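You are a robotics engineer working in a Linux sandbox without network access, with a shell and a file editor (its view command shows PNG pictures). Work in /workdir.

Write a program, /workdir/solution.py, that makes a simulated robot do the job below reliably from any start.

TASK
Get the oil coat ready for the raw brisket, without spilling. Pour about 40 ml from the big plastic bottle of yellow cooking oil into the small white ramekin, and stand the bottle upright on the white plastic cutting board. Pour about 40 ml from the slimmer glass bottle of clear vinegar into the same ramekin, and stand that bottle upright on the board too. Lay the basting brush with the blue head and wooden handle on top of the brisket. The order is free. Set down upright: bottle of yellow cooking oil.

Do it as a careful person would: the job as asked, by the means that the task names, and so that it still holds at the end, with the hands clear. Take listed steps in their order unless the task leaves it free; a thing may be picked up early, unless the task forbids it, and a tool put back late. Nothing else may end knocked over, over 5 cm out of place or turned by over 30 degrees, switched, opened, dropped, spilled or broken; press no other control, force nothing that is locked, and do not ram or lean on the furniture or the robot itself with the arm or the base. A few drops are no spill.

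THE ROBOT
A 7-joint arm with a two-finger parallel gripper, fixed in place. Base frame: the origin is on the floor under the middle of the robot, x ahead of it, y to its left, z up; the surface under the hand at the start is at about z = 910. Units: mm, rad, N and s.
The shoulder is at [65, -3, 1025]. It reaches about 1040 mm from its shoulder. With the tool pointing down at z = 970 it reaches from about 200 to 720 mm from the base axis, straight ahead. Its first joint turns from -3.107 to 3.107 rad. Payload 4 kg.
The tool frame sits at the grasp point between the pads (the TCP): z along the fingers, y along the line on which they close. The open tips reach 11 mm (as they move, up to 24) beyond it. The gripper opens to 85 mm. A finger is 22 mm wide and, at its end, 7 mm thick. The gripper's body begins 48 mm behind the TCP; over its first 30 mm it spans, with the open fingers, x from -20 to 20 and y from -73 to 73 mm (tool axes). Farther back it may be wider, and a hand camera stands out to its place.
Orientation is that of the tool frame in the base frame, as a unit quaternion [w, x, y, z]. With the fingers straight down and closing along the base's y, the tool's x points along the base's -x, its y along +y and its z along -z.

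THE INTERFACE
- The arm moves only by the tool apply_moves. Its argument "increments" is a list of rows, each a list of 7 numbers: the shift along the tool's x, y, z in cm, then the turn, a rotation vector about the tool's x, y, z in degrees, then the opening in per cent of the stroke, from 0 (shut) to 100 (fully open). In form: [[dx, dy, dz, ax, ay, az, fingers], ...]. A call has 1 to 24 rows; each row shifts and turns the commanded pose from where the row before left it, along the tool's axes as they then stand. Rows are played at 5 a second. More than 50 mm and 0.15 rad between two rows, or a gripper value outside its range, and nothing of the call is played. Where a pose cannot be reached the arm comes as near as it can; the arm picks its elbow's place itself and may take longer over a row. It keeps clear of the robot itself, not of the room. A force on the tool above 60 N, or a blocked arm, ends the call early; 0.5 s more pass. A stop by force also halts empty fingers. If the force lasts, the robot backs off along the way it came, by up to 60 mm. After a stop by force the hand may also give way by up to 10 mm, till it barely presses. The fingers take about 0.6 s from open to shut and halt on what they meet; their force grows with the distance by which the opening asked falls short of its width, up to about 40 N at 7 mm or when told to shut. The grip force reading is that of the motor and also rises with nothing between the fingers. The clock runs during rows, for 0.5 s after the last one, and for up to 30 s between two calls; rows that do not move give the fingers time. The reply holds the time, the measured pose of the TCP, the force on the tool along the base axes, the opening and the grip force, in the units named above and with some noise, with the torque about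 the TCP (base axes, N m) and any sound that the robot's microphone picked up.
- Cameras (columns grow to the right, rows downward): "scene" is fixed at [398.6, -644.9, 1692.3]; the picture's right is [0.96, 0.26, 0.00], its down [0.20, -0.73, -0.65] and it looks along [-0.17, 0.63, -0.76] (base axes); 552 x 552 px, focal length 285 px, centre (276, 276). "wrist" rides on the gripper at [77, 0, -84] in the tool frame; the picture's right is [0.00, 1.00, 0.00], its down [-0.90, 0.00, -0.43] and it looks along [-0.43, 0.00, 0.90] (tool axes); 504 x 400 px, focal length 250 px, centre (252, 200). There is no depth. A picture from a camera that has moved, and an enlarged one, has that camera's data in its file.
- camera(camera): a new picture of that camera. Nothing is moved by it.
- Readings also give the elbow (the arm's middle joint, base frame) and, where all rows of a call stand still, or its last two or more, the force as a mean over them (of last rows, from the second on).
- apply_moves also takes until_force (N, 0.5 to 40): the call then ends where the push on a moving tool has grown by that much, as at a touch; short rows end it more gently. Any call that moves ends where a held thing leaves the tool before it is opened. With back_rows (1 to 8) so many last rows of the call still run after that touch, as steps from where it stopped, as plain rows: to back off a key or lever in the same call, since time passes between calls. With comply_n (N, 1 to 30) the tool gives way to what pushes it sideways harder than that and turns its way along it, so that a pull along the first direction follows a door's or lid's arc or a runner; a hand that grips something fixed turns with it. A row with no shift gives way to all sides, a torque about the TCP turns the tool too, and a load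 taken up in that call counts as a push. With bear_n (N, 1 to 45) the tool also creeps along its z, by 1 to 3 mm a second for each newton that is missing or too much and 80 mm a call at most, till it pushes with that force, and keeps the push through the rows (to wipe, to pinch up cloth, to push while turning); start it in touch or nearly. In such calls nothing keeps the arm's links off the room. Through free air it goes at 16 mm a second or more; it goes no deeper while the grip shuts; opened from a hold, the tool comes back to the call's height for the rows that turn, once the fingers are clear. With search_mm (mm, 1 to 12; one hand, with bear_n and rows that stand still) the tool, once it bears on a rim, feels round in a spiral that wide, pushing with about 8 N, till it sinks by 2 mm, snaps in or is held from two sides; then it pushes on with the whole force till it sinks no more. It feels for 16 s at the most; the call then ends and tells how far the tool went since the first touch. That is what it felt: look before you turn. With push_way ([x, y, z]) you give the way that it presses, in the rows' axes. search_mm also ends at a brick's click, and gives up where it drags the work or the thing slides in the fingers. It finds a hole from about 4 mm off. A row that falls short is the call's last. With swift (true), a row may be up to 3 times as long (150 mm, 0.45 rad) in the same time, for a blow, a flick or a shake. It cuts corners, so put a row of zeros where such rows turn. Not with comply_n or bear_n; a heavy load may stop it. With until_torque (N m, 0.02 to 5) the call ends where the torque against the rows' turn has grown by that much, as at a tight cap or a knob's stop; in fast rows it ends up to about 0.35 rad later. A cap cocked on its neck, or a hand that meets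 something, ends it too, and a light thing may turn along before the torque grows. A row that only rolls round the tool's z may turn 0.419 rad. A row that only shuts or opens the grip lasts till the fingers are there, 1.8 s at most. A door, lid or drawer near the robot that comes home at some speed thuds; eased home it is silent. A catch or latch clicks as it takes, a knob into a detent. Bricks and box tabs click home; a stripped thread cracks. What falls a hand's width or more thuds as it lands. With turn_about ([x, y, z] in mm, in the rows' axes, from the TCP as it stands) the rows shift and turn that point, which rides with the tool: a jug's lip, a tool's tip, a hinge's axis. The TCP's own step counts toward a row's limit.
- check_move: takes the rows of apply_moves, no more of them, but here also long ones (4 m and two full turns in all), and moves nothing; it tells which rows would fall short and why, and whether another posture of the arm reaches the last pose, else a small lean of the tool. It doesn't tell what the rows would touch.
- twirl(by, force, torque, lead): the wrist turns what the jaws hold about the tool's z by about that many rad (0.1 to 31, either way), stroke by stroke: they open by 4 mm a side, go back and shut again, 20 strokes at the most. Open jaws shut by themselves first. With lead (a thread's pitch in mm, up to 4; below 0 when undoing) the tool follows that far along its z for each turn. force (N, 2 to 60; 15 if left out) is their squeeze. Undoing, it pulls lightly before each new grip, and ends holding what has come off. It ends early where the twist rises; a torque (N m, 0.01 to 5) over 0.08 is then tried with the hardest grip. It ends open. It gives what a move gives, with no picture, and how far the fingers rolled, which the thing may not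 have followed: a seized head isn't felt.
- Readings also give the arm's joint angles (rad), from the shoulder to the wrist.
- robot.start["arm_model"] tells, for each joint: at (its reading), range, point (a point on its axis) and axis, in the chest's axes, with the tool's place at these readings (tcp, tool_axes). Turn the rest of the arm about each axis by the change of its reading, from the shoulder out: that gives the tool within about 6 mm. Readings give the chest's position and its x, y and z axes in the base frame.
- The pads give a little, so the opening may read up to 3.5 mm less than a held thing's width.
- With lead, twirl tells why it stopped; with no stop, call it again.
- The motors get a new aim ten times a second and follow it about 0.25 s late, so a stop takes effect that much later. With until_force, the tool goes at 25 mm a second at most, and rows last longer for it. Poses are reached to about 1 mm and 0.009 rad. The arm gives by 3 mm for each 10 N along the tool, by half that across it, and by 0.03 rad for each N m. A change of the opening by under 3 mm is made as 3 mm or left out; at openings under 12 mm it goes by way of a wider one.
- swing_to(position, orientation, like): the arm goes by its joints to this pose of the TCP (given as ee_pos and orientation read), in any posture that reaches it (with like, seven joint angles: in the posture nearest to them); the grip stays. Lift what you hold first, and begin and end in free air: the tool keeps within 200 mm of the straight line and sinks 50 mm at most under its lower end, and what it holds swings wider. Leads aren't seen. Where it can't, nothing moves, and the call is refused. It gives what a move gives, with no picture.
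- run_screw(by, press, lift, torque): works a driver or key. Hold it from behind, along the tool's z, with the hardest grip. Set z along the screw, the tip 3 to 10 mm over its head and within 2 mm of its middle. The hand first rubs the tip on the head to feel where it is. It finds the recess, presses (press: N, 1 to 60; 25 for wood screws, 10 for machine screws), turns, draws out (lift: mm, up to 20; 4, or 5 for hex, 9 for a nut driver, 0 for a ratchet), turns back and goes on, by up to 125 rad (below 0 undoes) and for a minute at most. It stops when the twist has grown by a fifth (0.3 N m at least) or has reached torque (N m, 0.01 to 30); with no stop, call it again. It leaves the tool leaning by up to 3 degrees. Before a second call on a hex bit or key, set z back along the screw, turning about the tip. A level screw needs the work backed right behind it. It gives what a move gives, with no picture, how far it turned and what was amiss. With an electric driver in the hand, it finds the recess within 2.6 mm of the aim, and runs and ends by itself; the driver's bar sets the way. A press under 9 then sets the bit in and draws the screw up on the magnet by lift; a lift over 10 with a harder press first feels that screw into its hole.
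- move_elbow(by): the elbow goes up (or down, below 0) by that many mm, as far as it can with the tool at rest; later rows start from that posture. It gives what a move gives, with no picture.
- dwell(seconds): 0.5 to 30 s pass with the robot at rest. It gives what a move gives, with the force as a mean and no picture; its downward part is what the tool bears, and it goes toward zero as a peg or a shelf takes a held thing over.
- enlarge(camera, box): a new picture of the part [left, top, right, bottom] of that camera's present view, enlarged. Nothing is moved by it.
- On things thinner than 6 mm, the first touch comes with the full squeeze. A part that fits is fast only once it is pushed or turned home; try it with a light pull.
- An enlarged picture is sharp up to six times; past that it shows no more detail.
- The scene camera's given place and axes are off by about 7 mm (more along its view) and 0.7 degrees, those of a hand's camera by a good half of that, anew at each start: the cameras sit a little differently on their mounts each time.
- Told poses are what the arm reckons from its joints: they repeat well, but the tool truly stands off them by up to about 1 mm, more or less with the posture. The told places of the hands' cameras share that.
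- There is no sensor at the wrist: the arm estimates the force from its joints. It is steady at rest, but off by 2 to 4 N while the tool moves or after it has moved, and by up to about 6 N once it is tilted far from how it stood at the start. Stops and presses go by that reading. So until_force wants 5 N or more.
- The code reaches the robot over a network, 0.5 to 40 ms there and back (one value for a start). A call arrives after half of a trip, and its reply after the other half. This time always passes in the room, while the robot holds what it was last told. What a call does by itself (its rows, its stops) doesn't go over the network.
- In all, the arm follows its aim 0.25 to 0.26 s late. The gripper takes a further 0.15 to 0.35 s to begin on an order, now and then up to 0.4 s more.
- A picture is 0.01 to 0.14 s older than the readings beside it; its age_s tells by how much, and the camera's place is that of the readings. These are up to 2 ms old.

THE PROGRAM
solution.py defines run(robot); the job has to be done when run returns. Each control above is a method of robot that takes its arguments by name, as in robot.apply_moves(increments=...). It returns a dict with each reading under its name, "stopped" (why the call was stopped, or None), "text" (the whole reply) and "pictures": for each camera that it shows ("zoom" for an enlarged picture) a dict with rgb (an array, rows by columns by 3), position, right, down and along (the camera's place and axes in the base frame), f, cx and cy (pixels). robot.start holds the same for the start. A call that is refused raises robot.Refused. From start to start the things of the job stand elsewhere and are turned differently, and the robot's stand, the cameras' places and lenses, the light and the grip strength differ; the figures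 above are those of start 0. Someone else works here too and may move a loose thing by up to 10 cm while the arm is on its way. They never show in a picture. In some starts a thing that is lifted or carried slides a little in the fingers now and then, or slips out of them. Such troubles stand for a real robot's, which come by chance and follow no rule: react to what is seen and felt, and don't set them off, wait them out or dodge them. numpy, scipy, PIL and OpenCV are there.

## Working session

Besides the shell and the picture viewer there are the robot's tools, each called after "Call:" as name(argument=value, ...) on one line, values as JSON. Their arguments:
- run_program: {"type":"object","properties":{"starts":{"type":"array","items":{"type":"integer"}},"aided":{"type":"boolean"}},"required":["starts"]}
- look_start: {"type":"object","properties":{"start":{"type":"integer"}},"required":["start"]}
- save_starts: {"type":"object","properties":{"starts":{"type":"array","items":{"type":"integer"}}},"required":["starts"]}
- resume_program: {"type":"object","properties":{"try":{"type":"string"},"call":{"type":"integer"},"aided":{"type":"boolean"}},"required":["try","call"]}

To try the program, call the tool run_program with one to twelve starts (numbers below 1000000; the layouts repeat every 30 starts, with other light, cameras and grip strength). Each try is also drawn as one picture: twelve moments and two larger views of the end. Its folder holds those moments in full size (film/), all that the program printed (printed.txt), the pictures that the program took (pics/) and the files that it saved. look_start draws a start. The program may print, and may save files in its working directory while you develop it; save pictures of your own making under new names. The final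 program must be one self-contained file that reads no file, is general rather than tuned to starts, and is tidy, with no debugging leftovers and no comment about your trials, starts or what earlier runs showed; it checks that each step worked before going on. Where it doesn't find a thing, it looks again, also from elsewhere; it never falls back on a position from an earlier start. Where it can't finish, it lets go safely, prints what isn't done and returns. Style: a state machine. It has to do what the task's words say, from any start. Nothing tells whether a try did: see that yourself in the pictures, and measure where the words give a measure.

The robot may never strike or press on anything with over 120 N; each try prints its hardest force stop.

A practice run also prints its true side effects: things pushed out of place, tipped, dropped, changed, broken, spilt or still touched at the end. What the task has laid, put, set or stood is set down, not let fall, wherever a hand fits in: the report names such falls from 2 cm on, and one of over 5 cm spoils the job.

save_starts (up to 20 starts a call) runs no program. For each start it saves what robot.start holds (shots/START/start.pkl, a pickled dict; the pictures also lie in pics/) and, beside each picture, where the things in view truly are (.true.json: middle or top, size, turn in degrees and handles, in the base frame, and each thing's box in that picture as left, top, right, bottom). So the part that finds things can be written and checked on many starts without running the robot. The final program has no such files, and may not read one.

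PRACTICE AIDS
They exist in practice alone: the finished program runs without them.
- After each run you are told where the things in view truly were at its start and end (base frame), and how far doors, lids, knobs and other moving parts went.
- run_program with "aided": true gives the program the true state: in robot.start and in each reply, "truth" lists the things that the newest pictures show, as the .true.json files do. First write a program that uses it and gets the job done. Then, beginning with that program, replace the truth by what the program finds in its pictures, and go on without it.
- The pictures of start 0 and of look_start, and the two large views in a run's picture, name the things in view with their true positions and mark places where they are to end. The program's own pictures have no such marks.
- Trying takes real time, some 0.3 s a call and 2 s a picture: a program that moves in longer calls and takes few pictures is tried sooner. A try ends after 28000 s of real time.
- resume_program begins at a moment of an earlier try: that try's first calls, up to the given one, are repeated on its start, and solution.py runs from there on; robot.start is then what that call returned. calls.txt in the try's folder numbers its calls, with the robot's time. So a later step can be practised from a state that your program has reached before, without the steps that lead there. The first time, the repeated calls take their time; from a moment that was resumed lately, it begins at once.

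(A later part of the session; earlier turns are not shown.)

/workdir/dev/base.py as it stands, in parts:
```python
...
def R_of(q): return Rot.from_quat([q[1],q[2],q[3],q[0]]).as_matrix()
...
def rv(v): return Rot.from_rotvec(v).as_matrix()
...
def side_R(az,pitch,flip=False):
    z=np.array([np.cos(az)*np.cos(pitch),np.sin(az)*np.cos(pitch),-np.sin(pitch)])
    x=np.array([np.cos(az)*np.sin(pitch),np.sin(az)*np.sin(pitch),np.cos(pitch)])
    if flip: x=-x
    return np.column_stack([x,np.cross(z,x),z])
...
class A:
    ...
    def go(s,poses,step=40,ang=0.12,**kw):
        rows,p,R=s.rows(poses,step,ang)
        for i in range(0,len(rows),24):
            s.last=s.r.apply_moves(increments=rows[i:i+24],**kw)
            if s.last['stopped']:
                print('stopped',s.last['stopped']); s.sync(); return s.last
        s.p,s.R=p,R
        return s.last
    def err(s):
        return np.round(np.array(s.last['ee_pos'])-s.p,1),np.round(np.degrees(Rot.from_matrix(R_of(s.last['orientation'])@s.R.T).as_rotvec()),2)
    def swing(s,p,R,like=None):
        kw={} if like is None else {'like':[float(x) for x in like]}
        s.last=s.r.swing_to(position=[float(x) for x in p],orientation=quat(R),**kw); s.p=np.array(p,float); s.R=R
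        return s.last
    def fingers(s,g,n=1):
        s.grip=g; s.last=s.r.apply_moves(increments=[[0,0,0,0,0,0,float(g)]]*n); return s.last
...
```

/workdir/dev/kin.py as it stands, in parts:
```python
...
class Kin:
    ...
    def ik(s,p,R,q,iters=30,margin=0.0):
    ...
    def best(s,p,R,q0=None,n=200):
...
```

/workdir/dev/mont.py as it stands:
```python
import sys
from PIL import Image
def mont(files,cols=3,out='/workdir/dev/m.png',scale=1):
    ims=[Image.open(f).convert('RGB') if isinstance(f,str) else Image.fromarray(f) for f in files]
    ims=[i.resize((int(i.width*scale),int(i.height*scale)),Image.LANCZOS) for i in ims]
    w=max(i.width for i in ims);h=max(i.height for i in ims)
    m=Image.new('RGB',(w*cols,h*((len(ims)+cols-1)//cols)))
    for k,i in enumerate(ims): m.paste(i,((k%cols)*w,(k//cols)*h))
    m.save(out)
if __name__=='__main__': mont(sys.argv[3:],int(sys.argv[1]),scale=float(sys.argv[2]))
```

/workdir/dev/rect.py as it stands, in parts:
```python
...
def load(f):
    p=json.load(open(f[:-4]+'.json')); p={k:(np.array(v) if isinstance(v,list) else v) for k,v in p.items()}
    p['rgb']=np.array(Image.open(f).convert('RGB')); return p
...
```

View /workdir/dev/m.png

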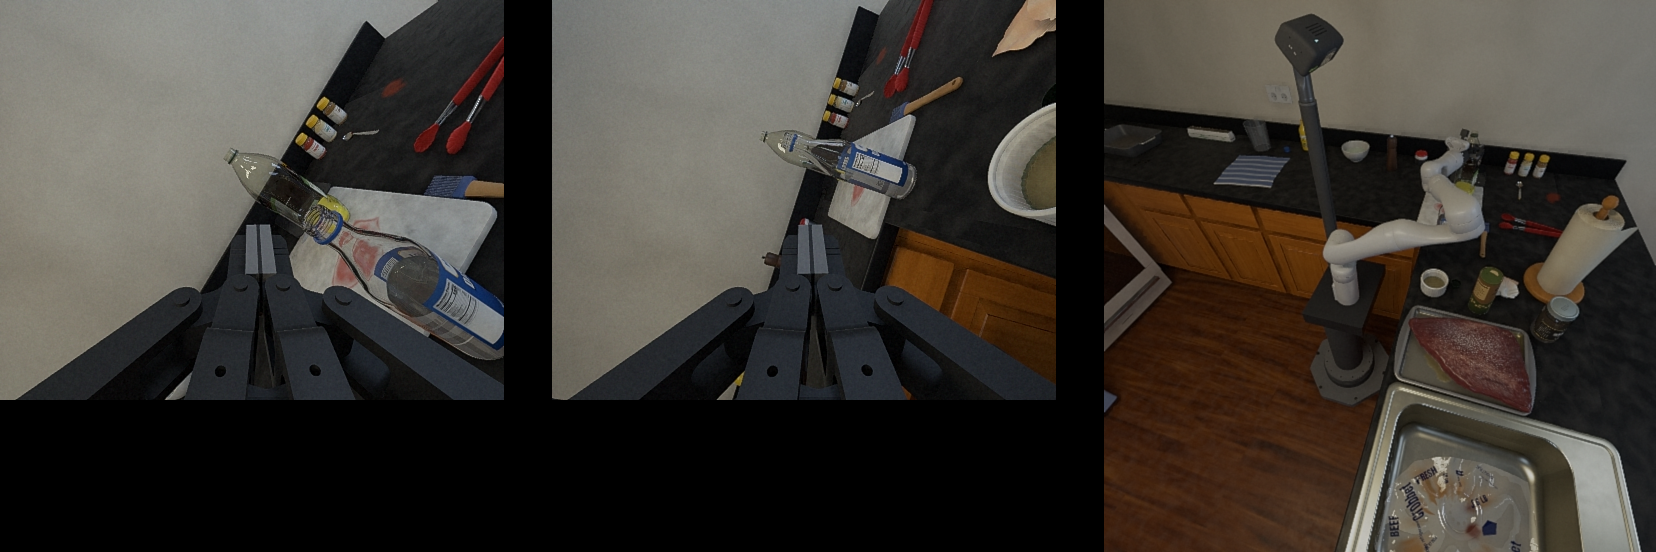

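```bash
cd /workdir; sed -n '103,118p' runs/010_start0/calls.txt | tr '\n' ';'; cat dev/base.py dev/kin.py > solution.py; cat >> solution.py <<'E'
np.set_printoptions(precision=1,suppress=True,linewidth=150)
MODEL={'arm_model':{'at': [1.06256, 0.08063, 0.08535, 1.2425, -0.00733, 1.81671, 2.16246], 'range': [[-3.05433, 3.05433], [-2.19911, 2.19911], [-3.05433, 3.05433], [0.03491, 2.53073], [-3.05433, 3.05433], [-2.04204, 2.04204], [-3.05433, 3.05433]], 'point': [[60.0, 0.0, -128.4], [64.7, -2.6, 0.0], [78.5, 9.1, 209.7], [81.5, 27.4, 419.4], [188.9, 198.7, 470.5], [246.0, 284.0, 496.5], [246.0, 284.4, 329.0]], 'axis': [[0.0, 0.0, 1.0], [-0.8736, 0.4867, 0.0], [-0.0392, -0.0703, -0.9968], [-0.829, 0.5592, -0.0069], [-0.5407, -0.8046, -0.2455], [-0.83, 0.5577, 0.0003], [-0.0008, -0.0018, 1.0]], 'tcp': [246.1, 284.7, 187.0], 'tool_axes': [[-1.0, -0.0001, -0.0008], [-0.0001, 1.0, 0.0018], [0.0008, 0.0018, -1.0]]},'chest position':[0,-0.1,1024.7],'chest axes':np.eye(3)}
def run(robot):
    a=A(robot); a.grip=100; k=Kin(MODEL)
    b=np.array([393,2,933.])
    def show(tag,r=None):
        r=r or a.last
        print(tag,r['t'],a.err()[0],'F',r.get('mean force',r['force']),'gap',r['finger_gap'],r['gripper_force'],r['stopped'] or '',[x for x in r if 'reach' in x or 'sound' in x or 'heard' in x])
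    def tr(n='vinegar'):
        r=robot.camera(camera='scene')
        t=[t for t in r['truth'] if n in t['name']][0]
        print('   in tool',R_of(a.last['orientation']).T@(np.array(t['centre'])-a.last['ee_pos']),t['centre'],t['yaw'],t['tilt'],[t['centre'] for t in r['truth'] if 'bowl' in t['name']])
        return np.array(t['centre'])
    az=np.radians(67); R=side_R(az,0); d=R[:,2]
    u=np.array([np.sin(az),-np.cos(az),0])
    def pose(t,z,back=8):
        Rt=R@rv([0,0,np.radians(t)]); L=np.r_[b[:2]-back*u[:2],910+z]
        return L-Rt@lip,Rt
    a.go([(a.p+[0,0,120],R)])
    p=np.array([400,130,1250.]); q=k.ik(p,R,[-0.9,0.4,0,2.2,-1.2,1.7,2.6])[0][0]; a.swing(p,R,q); show('sw'); print(a.last['joint angles'])
    o=tr()
    for h in (150,170,200):
        o[2]=910+h; print('h',h)
        a.go([(o-70*d,R),(o,R)],step=20)
        a.fingers(0,4); show('shut'); tr()
        a.go([(o+[0,0,20],R)],step=10); show('lift'); tr()
        a.go([(o+[0,0,50],R)],step=20)
        a.go([(a.p,R@rv([0,0,np.radians(55)]))],ang=0.07); show(55); tr()
        robot.camera(camera='wrist')
        a.go([(a.p,R)],ang=0.07); show('up'); c=tr()
        if h==200: break
        a.go([(a.p-[0,0,c[2]-1026+0.5],R)],step=10); 
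        a.fingers(100,4); o=tr()
        a.go([(a.p-60*d,R)])
    lip=np.array([233-200,10,0.])
    a.go([pose(0,320),pose(30,290),pose(50,210),pose(65,140),pose(70,118)],ang=0.07); show('70'); tr()
    robot.camera(camera='wrist')
E
```

```text
103 118.3 s apply_moves;104 119.8 s dwell;105 119.8 s camera;106 125.2 s apply_moves;107 125.2 s camera;108 135.1 s apply_moves;109 135.9 s apply_moves;110 137.5 s apply_moves;111 137.5 s camera;112 139.3 s apply_moves;113 142.6 s apply_moves;114 142.6 s camera;115 142.7 s camera;116 144.8 s apply_moves;117 147.1 s apply_moves;118 147.2 s camera;
```

Call:
resume_program(try="runs/010_start0", call=112, aided=true)

```text
start 0: the program ran to its end; ended at 201 s after 48 calls; force stops 0; side effects: none; picture: runs/011_start0/film.png
truly, at the start (base frame, mm): bottle of cooking oil middle [455.0, 155.0, 1053.0], turned -104.0 degrees; rub bowl middle [366.0, 14.0, 933.0], turned 98.0 degrees; meat board top [400.0, 490.0, 921.0], turned 90.0 degrees; bottle of vinegar middle [390.0, 263.0, 1026.0], turned 90.0 degrees; basting brush middle [550.0, 300.0, 916.0], turned 90.0 degrees; raw beef brisket middle [535.0, -221.0, 932.0]; plastic board middle [400.0, 490.0, 915.0], turned 90.0 degrees; green oil cap middle [467.0, 32.0, 916.0], turned 90.0 degrees
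truly, at the end (base frame, mm): bottle of cooking oil middle [438.0, 579.0, 1064.0], turned -109.0 degrees; rub bowl middle [393.0, 2.0, 933.0], turned 98.0 degrees; bottle of vinegar middle [390.0, 263.0, 1026.0], turned 90.0 degrees; basting brush middle [550.0, 300.0, 916.0], turned 90.0 degrees; raw beef brisket middle [535.0, -221.0, 932.0]; salt dial middle [549.0, -42.0, 1066.0], turned to 0.0 degrees (shut -90.0, open 120.0); salt canister middle [550.0, -40.0, 989.0], turned 90.0 degrees; green oil cap middle [467.0, 32.0, 916.0], turned 90.0 degrees; grey baking sheet middle [517.0, -228.0, 919.0], turned 89.0 degrees; used paper towel middle [611.0, 63.0, 923.0], its own corners [[566.0, 149.0, 911.0], [554.0, 71.0, 938.0], [664.0, 61.0, 936.0], [681.0, 102.0, 910.0]], 61% lying open; pepper lid middle [747.0, -84.0, 1039.0], turned 55.0 degrees; jar of black pepper middle [747.0, -84.0, 977.0], turned 55.0 degrees
truly, parts that move: salt dial turns from -90 (shut) to 120 (open) degrees: 0 at the start, 0 to 0 on the way, 0 at the end; dial turns from 0 (shut) to 355 (open) degrees: 0 at the start, 0 to 0 on the way, 0 at the end; head of the pepper mill turns from 0 (shut) to 3600 (open) degrees: -0 at the start, -0 to -0 on the way, -0 at the end
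sw 148.7 [-0.3  0.   0.1] F [2.3, -1.8, -0.3] gap 85.2 0.0  []
[-0.792, 0.058, -0.182, 2.183, -1.429, 1.73, 2.25]
   in tool [-224.1  -60.6  118.8] [390.0, 263.0, 1026.0] 90.0 0 [[393.0, 2.0, 933.0]]
h 150
shut 153.1 [-15.7 -85.8  57.9] F [2.48, -1.5, 1.06] gap 0.0 30.3  []
   in tool [-91.9 -19.2  85.1] [390.0, 263.0, 1026.0] 90.0 0 [[393.0, 2.0, 933.0]]
lift 154.2 [-16.8 -85.4  58.3] F [2.2, -2.2, -0.5] gap 0.0 29.9  []
   in tool [-112.3  -17.7   85.2] [390.0, 263.0, 1026.0] 90.0 0 [[393.0, 2.0, 933.0]]
55 158.5 [-16.2 -85.4  58.3] F [2.8, -1.7, 1.5] gap 0.0 29.3  []
   in tool [-96.6 106.1  85. ] [390.0, 263.0, 1026.0] 90.0 0 [[393.0, 2.0, 933.0]]
up 161.9 [-16.5 -85.3  58.7] F [2.4, -1.2, 0.8] gap 0.0 29.1  []
   in tool [-142.6  -18.5   85. ] [390.0, 263.0, 1026.0] 90.0 0 [[393.0, 2.0, 933.0]]
   in tool [-141.4  -18.3   85.5] [390.0, 263.0, 1026.0] 90.0 0 [[393.0, 2.0, 933.0]]
h 170
shut 169.8 [-16.3 -85.1  57.9] F [2.35, -1.52, 0.46] gap 0.0 21.6  []
   in tool [-111.8  -18.2   84.8] [390.0, 263.0, 1026.0] 90.0 0 [[393.0, 2.0, 933.0]]
lift 170.7 [-16.2 -85.6  58.5] F [2.9, -1.0, 0.3] gap 0.0 21.5  []
   in tool [-132.1  -18.5   85.8] [390.0, 263.0, 1026.0] 90.0 0 [[393.0, 2.0, 933.0]]
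55 175.0 [-16.2 -85.8  58.2] F [3.2, -1.2, 0.8] gap 0.0 21.7  []
   in tool [-108.2  122.    85.8] [390.0, 263.0, 1026.0] 90.0 0 [[393.0, 2.0, 933.0]]
up 178.4 [-16.3 -85.9  58.6] F [1.9, -1.3, 0.4] gap 0.0 21.4  []
   in tool [-162.6  -18.7   85.4] [390.0, 263.0, 1026.0] 90.0 0 [[393.0, 2.0, 933.0]]
   in tool [-161.7  -18.7   84.8] [390.0, 263.0, 1026.0] 90.0 0 [[393.0, 2.0, 933.0]]
h 200
shut 186.3 [-15.9 -85.2  58.2] F [1.94, -2.26, 0.95] gap 0.0 31.9  []
   in tool [-142.3  -18.8   84.5] [390.0, 263.0, 1026.0] 90.0 0 [[393.0, 2.0, 933.0]]
lift 187.2 [-16.2 -85.5  58. ] F [2.7, -1.1, 0.3] gap 0.0 32.1  []
   in tool [-162.   -18.6   85. ] [390.0, 263.0, 1026.0] 90.0 0 [[393.0, 2.0, 933.0]]
55 191.5 [-16.1 -86.   58.2] F [2.1, -1.9, 0.9] gap 0.0 32.1  []
   in tool [-125.5  147.1   85. ] [390.0, 263.0, 1026.0] 90.0 0 [[393.0, 2.0, 933.0]]
up 194.9 [-16.4 -85.3  58.3] F [2.9, -1.9, -0.2] gap 0.0 32.3  []
   in tool [-192.4  -18.6   84.7] [390.0, 263.0, 1026.0] 90.0 0 [[393.0, 2.0, 933.0]]
70 201.2 [-16.  -85.6  58.1] F [2.1, -0.9, 1.0] gap 0.0 31.7  []
   in tool [-95.6  27.1 324.2] [390.0, 263.0, 1026.0] 90.0 0 [[393.0, 2.0, 933.0]]
```

```bash
cd /workdir; head -9 runs/011_start0/printed.txt | cut -c1-250; python3 dev/mont.py 3 1 $(ls runs/011_start0/pics/*wrist.png | tail -4) $(ls runs/010_start0/pics/*wrist.png | head -1)
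```

```text
sw 148.7 [-0.3  0.   0.1] F [2.3, -1.8, -0.3] gap 85.2 0.0  []
[-0.792, 0.058, -0.182, 2.183, -1.429, 1.73, 2.25]
   in tool [-224.1  -60.6  118.8] [390.0, 263.0, 1026.0] 90.0 0 [[393.0, 2.0, 933.0]]
h 150
shut 153.1 [-15.7 -85.8  57.9] F [2.48, -1.5, 1.06] gap 0.0 30.3  []
   in tool [-91.9 -19.2  85.1] [390.0, 263.0, 1026.0] 90.0 0 [[393.0, 2.0, 933.0]]
lift 154.2 [-16.8 -85.4  58.3] F [2.2, -2.2, -0.5] gap 0.0 29.9  []
   in tool [-112.3  -17.7   85.2] [390.0, 263.0, 1026.0] 90.0 0 [[393.0, 2.0, 933.0]]
55 158.5 [-16.2 -85.4  58.3] F [2.8, -1.7, 1.5] gap 0.0 29.3  []
```

View /workdir/dev/m.png

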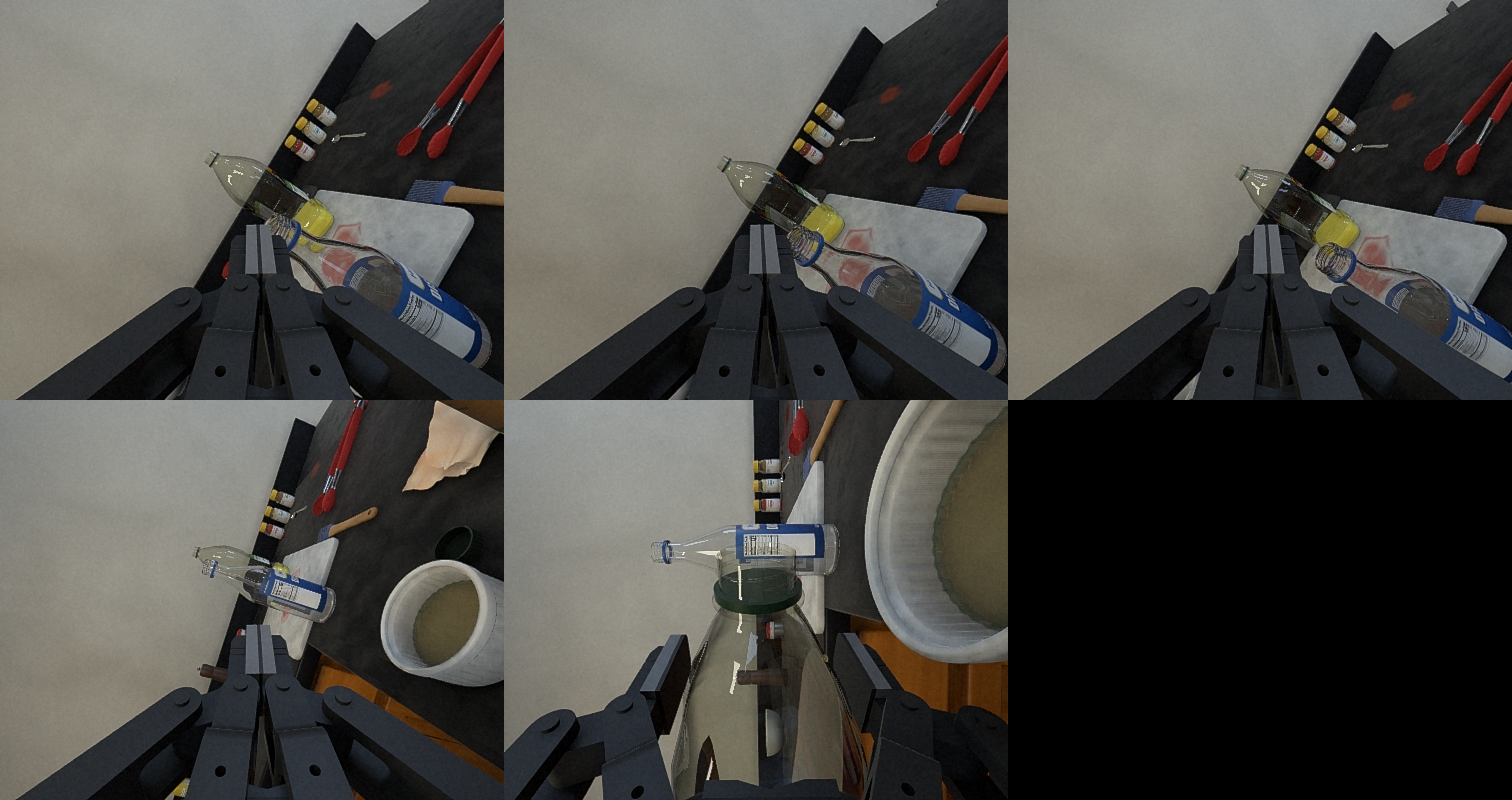

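```bash
cd /workdir; sed -i "s/if s.last\['stopped'\]:/if s.last['stopped'] or any('out of reach' in k for k in s.last):/; s/print('stopped',s.last\['stopped'\])/print('stopped',s.last['stopped'],[v for k,v in s.last.items() if 'reach' in k])/" dev/base.py; cat dev/base.py dev/kin.py > solution.py; cat >> solution.py <<'E'
np.set_printoptions(precision=1,suppress=True,linewidth=150)
def survey(robot,a,k):
    t0=time.time()
    a.go([(np.r_[a.p[:2],1265],a.R)])
    for r,pitch,azs in ((230,52,(-55,-20,15,50,85)),(440,65,(75,45,15,-15,-45))):
        for az in np.radians(azs):
            R=side_R(az,np.radians(pitch)); p=np.array([60+r*np.cos(az),r*np.sin(az),1330])
            q=k.ik(p,R,[az,0,0,1.2,0,1.3,0])[0][0]
            try: a.swing(p,R,q)
            except robot.Refused as e: print(e); continue
            t1=time.time()
            r_=robot.camera(camera='wrist'); print(a.last['t'],np.abs(q-a.last['joint angles']).max(),a.last['joint angles'],t1-t0,time.time()-t1)
    robot.camera(camera='scene')
def run(robot):
    a=A(robot); k=Kin(robot.start)
    T={t['name']:t for t in robot.start['truth']}
    if abs(a.p[0]-246.1)>1: return survey(robot,a,k)
    b=np.array(T['rub bowl']['centre'])
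    def show(tag,r=None):
        r=r or a.last
        print(tag,r['t'],a.err()[0],'F',r.get('mean force',r['force']),'gap',r['finger_gap'],r['gripper_force'],r['stopped'] or '',[x for x in r if 'reach' in x or 'sound' in x or 'heard' in x])
    def tr(n='vinegar'):
        r=robot.camera(camera='wrist')
        t=[t for t in r['truth'] if n in t['name']][0]
        print('   in tool',R_of(a.last['orientation']).T@(np.array(t['centre'])-a.last['ee_pos']),t['centre'],t['yaw'],t['tilt'],[t['centre'] for t in r['truth'] if 'bowl' in t['name']])
        return np.array(t['centre'])
    az=np.radians(-60); R=side_R(az,0); d=R[:,2]
    o=np.array(T['bottle of vinegar']['centre'])
    a.go([(a.p+[0,0,60],a.R)])
    p=np.r_[o[:2],1290]-120*d; q=k.best(p,R,np.array(a.last['joint angles'])); print(q); a.swing(p,R,q)
    a.go([(p-[0,0,200],R)])
    for h in (150,170,200):
        o[2]=910+h; print('h',h)
        a.go([(o-70*d,R),(o,R)],step=20)
        a.fingers(0,4); show('shut'); tr()
        a.go([(o+[0,0,40],R)],step=10); show('lift'); tr()
        a.go([(a.p,R@rv([0,0,np.radians(55)]))],ang=0.1); show(55); tr()
        a.go([(a.p,R)],ang=0.1); show('up'); c=tr()
        if h==200: break
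        a.go([(a.p-[0,0,c[2]-1026+0.5],R)],step=10); 
        a.fingers(100,4); o=tr()
    u=-np.array([np.sin(az),-np.cos(az),0])
    def pose(t,z,back=8):
        Rt=R@rv([0,0,np.radians(-t)]); L=np.r_[b[:2]-back*u[:2],910+z]
        return L-Rt@lip,Rt
    lip=np.array([233-200,-10,0.])
    a.go([(np.array([290,200,a.p[2]+30]),R),pose(0,300,90),pose(30,270,70),pose(50,200,40),pose(65,135),pose(70,115)],ang=0.09); show('70'); tr(); print(a.last['joint angles'])
    for t in range(72,90,2):
        a.go([pose(t,max(115-(t-70)*3,85))]); f0=robot.dwell(seconds=0.7); f1=robot.dwell(seconds=0.7); show(t,f0); show(t,f1)
        robot.camera(camera='wrist')
        if f1['mean force'][2]-f0['mean force'][2]>0.07: break
    for i in range(4):
        show('dw',robot.dwell(seconds=1)); robot.camera(camera='wrist')
    a.go([pose(65,135)]); tr()
E
```

```text
(no output)
```

Call:
run_program(starts=[0,2,4,21,13,11], aided=true)

```text
start 0: the program crashed; ended at 1 s after 2 calls; force stops 0; side effects: none; picture: runs/012_start0/film.png
truly, at the start (base frame, mm): bottle of cooking oil middle [455.0, 155.0, 1053.0], turned -104.0 degrees; rub bowl middle [366.0, 14.0, 933.0], turned 98.0 degrees; meat board top [400.0, 490.0, 921.0], turned 90.0 degrees; bottle of vinegar middle [390.0, 263.0, 1026.0], turned 90.0 degrees; basting brush middle [550.0, 300.0, 916.0], turned 90.0 degrees; raw beef brisket middle [535.0, -221.0, 932.0]; plastic board middle [400.0, 490.0, 915.0], turned 90.0 degrees; green oil cap middle [467.0, 32.0, 916.0], turned 90.0 degrees
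truly, at the end (base frame, mm): bottle of cooking oil middle [455.0, 155.0, 1053.0], turned -104.0 degrees; rub bowl middle [366.0, 14.0, 933.0], turned 98.0 degrees; meat board top [400.0, 490.0, 921.0], turned 90.0 degrees; bottle of vinegar middle [390.0, 263.0, 1026.0], turned 90.0 degrees; basting brush middle [550.0, 300.0, 916.0], turned 90.0 degrees; raw beef brisket middle [535.0, -221.0, 932.0]; plastic board middle [400.0, 490.0, 915.0], turned 90.0 degrees
None
Traceback (most recent call last):
  File "solution.py", line 121, in run
    p=np.r_[o[:2],1290]-120*d; q=k.best(p,R,np.array(a.last['joint angles'])); print(q); a.swing(p,R,q)
                                                                                         ~~~~~~~^^^^^^^
  File "solution.py", line 42, in swing
    s.last=s.r.swing_to(position=[float(x) for x in p],orientation=quat(R),**kw); s.p=np.array(p,float); s.R=R
           ~~~~~~~~~~~~^^^^^^^^^^^^^^^^^^^^^^^^^^^^^^^^^^^^^^^^^^^^^^^^^^^^^^^^^
Refused: it found no way there; nothing moved

start 2: the program ran to its end; ended at 26 s after 19 calls; force stops 0; side effects: none; picture: runs/012_start2/film.png
truly, at the start (base frame, mm): bottle of cooking oil middle [542.0, -86.0, 1053.0], turned 53.0 degrees; rub bowl middle [249.0, -130.0, 933.0], turned -74.0 degrees; meat board top [629.0, 205.0, 921.0], turned 45.0 degrees; bottle of vinegar middle [364.0, 12.0, 1026.0], turned -60.0 degrees; basting brush middle [739.0, -165.0, 916.0], turned 131.0 degrees; raw beef brisket middle [222.0, -393.0, 932.0]; salt dial middle [359.0, -276.0, 1066.0], turned to 0.0 degrees (shut -90.0, open 120.0); green oil cap middle [353.0, -166.0, 916.0], turned 45.0 degrees; salt canister middle [361.0, -276.0, 989.0], turned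 45.0 degrees; used paper towel middle [476.0, -246.0, 923.0], its own corners [[506.0, -153.0, 911.0], [442.0, -200.0, 938.0], [513.0, -285.0, 936.0], [553.0, -268.0, 910.0]], 61% lying open; roll of paper towels middle [645.0, -334.0, 1069.0], turned 45.0 degrees; paper towel on the roll middle [625.0, -353.0, 1066.0], its own corners [[704.0, -380.0, 930.0], [704.0, -409.0, 1200.0], [630.0, -279.0, 1201.0], [630.0, -279.0, 930.0]], 5% lying open; plastic board middle [629.0, 205.0, 915.0], turned 45.0 degrees; paper towel on the roll middle [668.0, -338.0, 1067.0], its own corners [[631.0, -279.0, 930.0], [630.0, -279.0, 1201.0], [613.0, -379.0, 1204.0], [609.0, -377.0, 933.0]], 3% lying open
truly, at the end (base frame, mm): bottle of cooking oil middle [542.0, -86.0, 1053.0], turned 53.0 degrees; rub bowl middle [249.0, -130.0, 933.0], turned -74.0 degrees; meat board top [629.0, 205.0, 921.0], turned 45.0 degrees; bottle of vinegar middle [364.0, 12.0, 1026.0], turned -60.0 degrees; basting brush middle [739.0, -165.0, 916.0], turned 131.0 degrees; raw beef brisket middle [222.0, -393.0, 932.0]; salt dial middle [359.0, -276.0, 1066.0], turned to 0.0 degrees (shut -90.0, open 120.0); pepper lid middle [469.0, -446.0, 1039.0], turned 10.0 degrees; salt canister middle [361.0, -276.0, 989.0], turned 45.0 degrees; paper towel on the roll middle [625.0, -353.0, 1066.0], its own corners [[704.0, -380.0, 930.0], [704.0, -409.0, 1200.0], [630.0, -279.0, 1201.0], [630.0, -279.0, 930.0]], 5% lying open; roll of paper towels middle [645.0, -334.0, 1069.0], turned 45.0 degrees; jar of black pepper middle [469.0, -446.0, 977.0], turned 10.0 degrees; paper towel on the roll middle [668.0, -338.0, 1067.0], its own corners [[631.0, -279.0, 930.0], [630.0, -279.0, 1201.0], [613.0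, -379.0, 1204.0], [609.0, -377.0, 933.0]], 3% lying open; used paper towel middle [476.0, -246.0, 923.0], its own corners [[506.0, -153.0, 911.0], [442.0, -200.0, 938.0], [513.0, -285.0, 936.0], [553.0, -268.0, 910.0]], 61% lying open; green oil cap middle [353.0, -166.0, 916.0], turned 45.0 degrees
truly, parts that move: salt dial turns from -90 (shut) to 120 (open) degrees: 0 at the start, 0 to 0 on the way, 0 at the end
it found no way there; nothing moved
it found no way there; nothing moved
10.7 0.011641141982961798 [0.244, -0.532, 0.007, 1.466, -0.016, 1.545, 0.023] 16.615251064300537 2.1955513954162598
12.9 0.028337654347352803 [0.834, -0.536, -0.002, 1.47, -0.024, 1.539, 0.028] 22.555071353912354 1.0214900970458984
15.2 0.04911774986293982 [1.424, -0.534, -0.003, 1.47, -0.035, 1.541, 0.047] 26.893057584762573 1.6402156352996826
it found no way there; nothing moved
18.4 0.06430945394785864 [0.843, 0.098, 0.073, 0.911, -0.014, 1.695, 0.01] 33.36121344566345 1.430056095123291
21.2 0.004033899430069043 [0.267, 0.103, 0.009, 0.904, 0.0, 1.698, 0.005] 38.90555143356323 1.3650100231170654
24.0 0.07554048349276904 [-0.199, 0.099, 0.084, 0.913, -0.019, 1.693, 0.014] 44.293575286865234 1.6200804710388184
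26.0 0.02858162514425435 [-0.764, 0.101, 0.037, 0.908, -0.014, 1.696, 0.009] 49.02417540550232 1.1534299850463867

start 4: the program ran to its end; ended at 21 s after 19 calls; force stops 0; side effects: none; picture: runs/012_start4/film.png
truly, at the start (base frame, mm): bottle of cooking oil middle [293.0, 450.0, 1053.0], turned 105.0 degrees; rub bowl middle [317.0, 259.0, 933.0], turned 149.0 degrees; meat board top [7.0, 629.0, 921.0], turned 135.0 degrees; bottle of vinegar middle [209.0, 359.0, 1026.0], turned -137.0 degrees; basting brush middle [247.0, 601.0, 916.0], turned 135.0 degrees; raw beef brisket middle [605.0, 222.0, 932.0]; salt dial middle [488.0, 359.0, 1066.0], turned to 0.0 degrees (shut -90.0, open 120.0); green oil cap middle [378.0, 353.0, 916.0], turned 135.0 degrees; salt canister middle [488.0, 361.0, 989.0], turned 135.0 degrees; used paper towel middle [458.0, 476.0, 923.0], its own corners [[365.0, 506.0, 911.0], [412.0, 442.0, 938.0], [497.0, 513.0, 936.0], [480.0, 553.0, 910.0]], 61% lying open
truly, at the end (base frame, mm): bottle of cooking oil middle [293.0, 450.0, 1053.0], turned 105.0 degrees; rub bowl middle [317.0, 259.0, 933.0], turned 149.0 degrees; meat board top [7.0, 629.0, 921.0], turned 135.0 degrees; bottle of vinegar middle [209.0, 359.0, 1026.0], turned -137.0 degrees; basting brush middle [247.0, 601.0, 916.0], turned 135.0 degrees; raw beef brisket middle [605.0, 222.0, 932.0]
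truly, parts that move: salt dial turns from -90 (shut) to 120 (open) degrees: 0 at the start, 0 to 0 on the way, 0 at the end
it found no way there; nothing moved
7.7 0.013530952593928083 [-0.346, -0.534, 0.005, 1.47, 0.002, 1.541, -0.002] 10.382468223571777 2.6446645259857178
9.9 0.008577908176578719 [0.243, -0.532, -0.002, 1.468, -0.009, 1.543, 0.016] 15.947880029678345 1.0930085182189941
12.2 0.028477410220184685 [0.834, -0.532, 0.002, 1.47, -0.026, 1.543, 0.033] 19.70106816291809 1.8189499378204346
it found no way there; nothing moved
it found no way there; nothing moved
14.7 0.00564914326040186 [0.787, 0.101, 0.012, 0.909, -0.009, 1.695, 0.009] 24.942792415618896 1.8988709449768066
16.8 0.09447952390113039 [0.339, 0.096, 0.103, 0.916, -0.021, 1.689, 0.019] 29.586724519729614 0.927894115447998
18.8 0.029474847260039676 [-0.241, 0.098, 0.038, 0.915, -0.012, 1.689, 0.014] 33.21369934082031 1.3522613048553467
20.9 0.13851824257258838 [-0.672, 0.101, 0.147, 0.909, -0.028, 1.7, 0.019] 36.96900916099548 1.8204526901245117

start 21: the program ran to its end; ended at 22 s after 19 calls; force stops 0; side effects: none; picture: runs/012_start21/film.png
truly, at the start (base frame, mm): bottle of cooking oil middle [309.0, 392.0, 1053.0], turned 92.0 degrees; rub bowl middle [313.0, 229.0, 933.0], turned 116.0 degrees; meat board top [350.0, 740.0, 921.0], turned 90.0 degrees; bottle of vinegar middle [568.0, 494.0, 1026.0], turned 1.0 degrees; basting brush middle [500.0, 550.0, 916.0], turned 90.0 degrees; raw beef brisket middle [485.0, 29.0, 932.0]; salt dial middle [499.0, 209.0, 1066.0], turned to 0.0 degrees (shut -90.0, open 120.0); salt canister middle [500.0, 210.0, 989.0], turned 90.0 degrees; green oil cap middle [417.0, 282.0, 916.0], turned 90.0 degrees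; grey baking sheet middle [467.0, 22.0, 919.0], turned 89.0 degrees; used paper towel middle [560.0, 314.0, 923.0], its own corners [[516.0, 400.0, 911.0], [504.0, 321.0, 938.0], [614.0, 312.0, 936.0], [631.0, 352.0, 910.0]], 61% lying open; pepper lid middle [697.0, 166.0, 1039.0], turned 55.0 degrees; jar of black pepper middle [697.0, 166.0, 977.0], turned 55.0 degrees; utensil drawer middle [492.0, 190.0, 758.0], slid to 0.0 (shut 0.0, open 385.0)
truly, at the end (base frame, mm): bottle of cooking oil middle [309.0, 392.0, 1053.0], turned 92.0 degrees; rub bowl middle [313.0, 229.0, 933.0], turned 116.0 degrees; meat board top [350.0, 740.0, 921.0], turned 90.0 degrees; bottle of vinegar middle [568.0, 494.0, 1026.0], turned 1.0 degrees; basting brush middle [500.0, 550.0, 916.0], turned 90.0 degrees; raw beef brisket middle [485.0, 29.0, 932.0]; mixer tap spout middle [682.0, -520.0, 1181.0], turned to 0.0 degrees (shut 0.0, open 60.0)
truly, parts that move: salt dial turns from -90 (shut) to 120 (open) degrees: 0 at the start, 0 to 0 on the way, 0 at the end; utensil drawer slides from 0 (shut) to 385 (open) mm: 0 at the start, 0 to 0 on the way, 0 at the end; mixer tap spout turns from 0 (shut) to 60 (open) degrees: 0 at the start, 0 to 0 on the way, 0 at the end
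it found no way there; nothing moved
9.2 0.006742477608407069 [-0.354, -0.531, 0.002, 1.464, -0.002, 1.546, 0.005] 12.11867642402649 2.0488507747650146
11.5 0.0072612270128498135 [0.244, -0.531, 0.002, 1.468, -0.01, 1.545, 0.019] 17.03699016571045 1.1968204975128174
13.7 0.03114832179943272 [0.831, -0.531, -0.005, 1.466, -0.021, 1.545, 0.028] 21.34954524040222 1.3760550022125244
it found no way there; nothing moved
it found no way there; nothing moved
16.1 0.0019044624958784303 [0.789, 0.103, 0.01, 0.908, -0.002, 1.696, 0.005] 26.53907561302185 1.8842189311981201
18.1 0.06376422087951407 [0.314, 0.099, 0.073, 0.913, -0.017, 1.693, 0.01] 31.216161489486694 1.294907808303833
20.1 0.023848567293722263 [-0.243, 0.101, 0.033, 0.909, -0.012, 1.695, 0.005] 35.05085730552673 1.1372745037078857
22.3 0.05703032476681737 [-0.737, 0.101, 0.066, 0.908, -0.012, 1.698, 0.012] 38.864014863967896 1.9607024192810059

start 13: the program ran to its end; ended at 24 s after 19 calls; force stops 0; side effects: none; picture: runs/012_start13/film.png
truly, at the start (base frame, mm): bottle of cooking oil middle [576.0, 261.0, 1053.0], turned 60.0 degrees; rub bowl middle [447.0, 127.0, 933.0], turned -173.0 degrees; meat board top [500.0, 590.0, 921.0], turned 90.0 degrees; bottle of vinegar middle [446.0, 314.0, 1026.0], turned 15.0 degrees; basting brush middle [650.0, 400.0, 916.0], turned 90.0 degrees; raw beef brisket middle [635.0, -121.0, 932.0]; salt dial middle [649.0, 59.0, 1066.0], turned to 0.0 degrees (shut -90.0, open 120.0); salt canister middle [650.0, 60.0, 989.0], turned 90.0 degrees; grey baking sheet middle [617.0, -128.0, 919.0], turned 89.0 degrees; green oil cap middle [567.0, 132.0, 916.0], turned 90.0 degrees
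truly, at the end (base frame, mm): bottle of cooking oil middle [576.0, 261.0, 1053.0], turned 60.0 degrees; rub bowl middle [447.0, 127.0, 933.0], turned -173.0 degrees; meat board top [500.0, 590.0, 921.0], turned 90.0 degrees; bottle of vinegar middle [446.0, 314.0, 1026.0], turned 15.0 degrees; basting brush middle [650.0, 400.0, 916.0], turned 90.0 degrees; raw beef brisket middle [635.0, -121.0, 932.0]
truly, parts that move: salt dial turns from -90 (shut) to 120 (open) degrees: 0 at the start, 0 to 0 on the way, 0 at the end
it found no way there; nothing moved
10.6 0.020698654250538233 [-0.339, -0.532, 0.002, 1.468, 0.009, 1.543, -0.009] 13.769848108291626 2.070770025253296
12.8 0.017458478491151258 [0.234, -0.532, -0.005, 1.468, -0.01, 1.545, 0.017] 18.751715660095215 1.4890694618225098
15.1 0.0263869897175536 [0.836, -0.532, -0.003, 1.468, -0.017, 1.545, 0.023] 23.106292486190796 1.216461420059204
it found no way there; nothing moved
it found no way there; nothing moved
17.4 0.010312669899624375 [0.796, 0.103, 0.019, 0.906, -0.007, 1.696, 0.009] 27.582277297973633 1.84433913230896
19.7 0.08022047570051415 [0.325, 0.098, 0.089, 0.916, -0.021, 1.691, 0.016] 32.45233750343323 1.417330026626587
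21.9 0.12012445371941831 [-0.164, 0.101, 0.129, 0.911, -0.026, 1.698, 0.017] 36.66572546958923 0.9327044486999512
23.9 0.0360503328616187 [-0.752, 0.105, 0.045, 0.904, -0.01, 1.7, 0.007] 40.5288200378418 2.0301342010498047

start 11: the program ran to its end; ended at 20 s after 18 calls; force stops 0; side effects: none; picture: runs/012_start11/film.png
truly, at the start (base frame, mm): bottle of cooking oil middle [393.0, -291.0, 1053.0], turned -144.0 degrees; rub bowl middle [273.0, -218.0, 933.0], turned 36.0 degrees; meat board top [594.0, 28.0, 921.0], turned 45.0 degrees; bottle of vinegar middle [387.0, -118.0, 1026.0], turned -119.0 degrees; basting brush middle [566.0, -212.0, 916.0], turned 45.0 degrees; raw beef brisket middle [187.0, -570.0, 932.0]; green oil cap middle [317.0, -343.0, 916.0], turned 45.0 degrees; salt canister middle [325.0, -453.0, 989.0], turned 45.0 degrees; used paper towel middle [441.0, -422.0, 923.0], its own corners [[471.0, -330.0, 911.0], [407.0, -377.0, 938.0], [478.0, -462.0, 936.0], [518.0, -445.0, 910.0]], 61% lying open; plastic board middle [594.0, 28.0, 915.0], turned 45.0 degrees; roll of paper towels middle [609.0, -511.0, 1069.0], turned 45.0 degrees; paper towel on the roll middle [590.0, -530.0, 1066.0], its own corners [[669.0, -557.0, 930.0], [669.0, -586.0, 1200.0], [594.0, -456.0, 1201.0], [595.0, -456.0, 930.0]], 5% lying open
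truly, at the end (base frame, mm): bottle of cooking oil middle [393.0, -291.0, 1053.0], turned -144.0 degrees; rub bowl middle [273.0, -218.0, 933.0], turned 36.0 degrees; meat board top [594.0, 28.0, 921.0], turned 45.0 degrees; bottle of vinegar middle [387.0, -118.0, 1026.0], turned -119.0 degrees; basting brush middle [566.0, -212.0, 916.0], turned 45.0 degrees; raw beef brisket middle [187.0, -570.0, 932.0]; salt dial middle [323.0, -453.0, 1066.0], turned to 0.0 degrees (shut -90.0, open 120.0); salt canister middle [325.0, -453.0, 989.0], turned 45.0 degrees; roll of paper towels middle [609.0, -511.0, 1069.0], turned 45.0 degrees; paper towel on the roll middle [590.0, -530.0, 1066.0], its own corners [[669.0, -557.0, 930.0], [669.0, -586.0, 1200.0], [594.0, -456.0, 1201.0], [595.0, -456.0, 930.0]], 5% lying open; green oil cap middle [317.0, -343.0, 916.0], turned 45.0 degrees; paper towel on the roll middle [632.0, -515.0, 1067.0], its own corners [[596.0, -456.0, 930.0], [595.0, -456.0, 1201.0], [577.0, -556.0, 1204.0], [574.0, -554.0, 933.0]], 3% lying open; used paper towel middle [441.0, -422.0, 923.0], its own corners [[471.0, -330.0, 911.0], [407.0, -377.0, 938.0], [478.0, -462.0, 936.0], [518.0, -445.0, 910.0]], 61% lying open; pepper lid middle [434.0, -623.0, 1039.0], turned 10.0 degrees
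truly, parts that move: head of the pepper mill turns from 0 (shut) to 3600 (open) degrees: -0 at the start, -0 to -0 on the way, -0 at the end; salt dial turns from -90 (shut) to 120 (open) degrees: 0 at the start, 0 to 0 on the way, 0 at the end
it found no way there; nothing moved
it found no way there; nothing moved
9.2 0.011483120331298858 [0.258, -0.534, 0.003, 1.471, -0.002, 1.539, 0.0] 13.007336139678955 2.2440333366394043
11.4 0.026498314114748123 [0.836, -0.534, 0.002, 1.47, -0.024, 1.539, 0.026] 18.202547550201416 0.9447793960571289
it found no way there; nothing moved
it found no way there; nothing moved
13.8 0.010562396069442715 [0.794, 0.105, 0.019, 0.906, -0.009, 1.696, 0.01] 22.58774757385254 1.085245132446289
15.9 0.06451703101727616 [0.311, 0.099, 0.073, 0.911, -0.019, 1.695, 0.019] 26.32797861099243 2.287173271179199
17.9 0.003512900429731963 [-0.258, 0.103, 0.012, 0.908, -0.003, 1.696, 0.005] 31.72535014152527 1.4309451580047607
20.0 0.0905511110207991 [-0.717, 0.099, 0.099, 0.913, -0.026, 1.693, 0.017] 36.40083885192871 1.427086353302002
```

```bash
cd /workdir; ls -d --full-time -l runs/*/film.png | cut -c30-
```

```text
218 1970-01-01 00:00:00.000000000 +0000 runs/003_start0/film.png
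220 1970-01-01 00:00:00.000000000 +0000 runs/004_start0/film.png
125 1970-01-01 00:00:00.000000000 +0000 runs/005_start27/film.png
465 1970-01-01 00:00:00.000000000 +0000 runs/006_start0/film.png
929 1970-01-01 00:00:00.000000000 +0000 runs/007_start0/film.png
287 1970-01-01 00:00:00.000000000 +0000 runs/008_start0/film.png
452 1970-01-01 00:00:00.000000000 +0000 runs/009_start0/film.png
043 1970-01-01 00:00:00.000000000 +0000 runs/010_start0/film.png
514 1970-01-01 00:00:00.000000000 +0000 runs/011_start0/film.png
449 1970-01-01 00:00:00.000000000 +0000 runs/012_start0/film.png
058 1970-01-01 00:00:00.000000000 +0000 runs/012_start11/film.png
292 1970-01-01 00:00:00.000000000 +0000 runs/012_start13/film.png
621 1970-01-01 00:00:00.000000000 +0000 runs/012_start2/film.png
017 1970-01-01 00:00:00.000000000 +0000 runs/012_start21/film.png
117 1970-01-01 00:00:00.000000000 +0000 runs/012_start4/film.png
```

```bash
cd /workdir; python3 dev/mont.py 3 1 $(for s in 2 11 21; do ls runs/012_start$s/pics/*scene.png | tail -1; done) shots/10/pics/000_scene.png shots/19/pics/000_scene.png shots/13/pics/000_scene.png; python3 - <<'E'
import pickle
for s in range(30):
    st=pickle.load(open(f'/workdir/shots/{s}/start.pkl','rb')); print(s,st['joint angles'],end=' | ' if s%2==0 else '\n')
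E
```

```text
0 [1.063, 0.08, 0.086, 1.243, -0.007, 1.817, 2.162] | 1 [1.874, -0.367, 1.293, 1.464, 0.36, 1.772, 2.615]
2 [-2.135, -0.508, -1.204, 1.412, -0.499, 1.887, -2.33] | 3 [1.127, 0.077, 0.063, 1.367, -0.005, 1.698, 2.073]
4 [1.134, 0.091, 0.068, 1.239, -0.007, 1.812, 2.073] | 5 [0.702, 0.054, 0.007, 1.276, 0.0, 1.812, 2.447]
6 [1.147, 0.077, 0.051, 1.365, -0.003, 1.698, 2.046] | 7 [2.168, -0.337, 1.347, 1.312, 0.349, 1.888, 2.421]
8 [1.41, 0.112, 0.063, 1.328, -0.007, 1.703, 1.792] | 9 [1.15, 0.086, 0.009, 1.358, 0.0, 1.698, 2.002]
10 [-2.005, -0.433, -1.278, 1.41, -0.431, 1.836, -2.506] | 11 [-0.471, 0.026, 0.154, 1.417, -0.005, 1.695, -2.519]
12 [0.874, 0.077, 0.005, 1.22, 0.0, 1.845, 2.272] | 13 [0.07, 0.026, 0.265, 1.281, -0.007, 1.836, -2.948]
14 [-0.377, 0.019, 0.087, 1.428, -0.002, 1.695, -2.677] | 15 [0.579, 0.25, -0.147, 1.159, 0.037, 1.735, 2.424]
16 [1.564, 0.129, 0.084, 1.306, -0.01, 1.707, 1.662] | 17 [-0.71, 0.068, 0.393, 1.379, -0.026, 1.698, -2.044]
18 [0.117, 0.021, 0.504, 1.325, -0.01, 1.799, -2.756] | 19 [0.583, 0.037, -0.113, 1.41, 0.005, 1.688, 2.445]
20 [1.138, 0.08, 0.026, 1.361, -0.003, 1.7, 2.03] | 21 [0.332, 0.033, -0.222, 1.412, 0.009, 1.696, 2.592]
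22 [1.868, -0.394, 1.274, 1.464, 0.384, 1.784, 2.609] | 23 [1.421, 0.105, 0.12, 1.335, -0.012, 1.703, 1.84]
24 [1.391, 0.115, 0.023, 1.323, -0.003, 1.703, 1.773] | 25 [0.45, 0.042, 0.01, 1.267, 0.0, 1.833, 2.702]
26 [-0.583, 0.154, 0.211, 1.279, -0.031, 1.712, -2.353] | 27 [0.799, 0.194, 0.014, 1.227, -0.003, 1.721, 2.356]
28 [-0.503, 0.239, 0.227, 1.173, -0.054, 1.737, -2.428] | 29 [-0.159, 0.012, 0.173, 1.436, -0.002, 1.695, -2.81]
```

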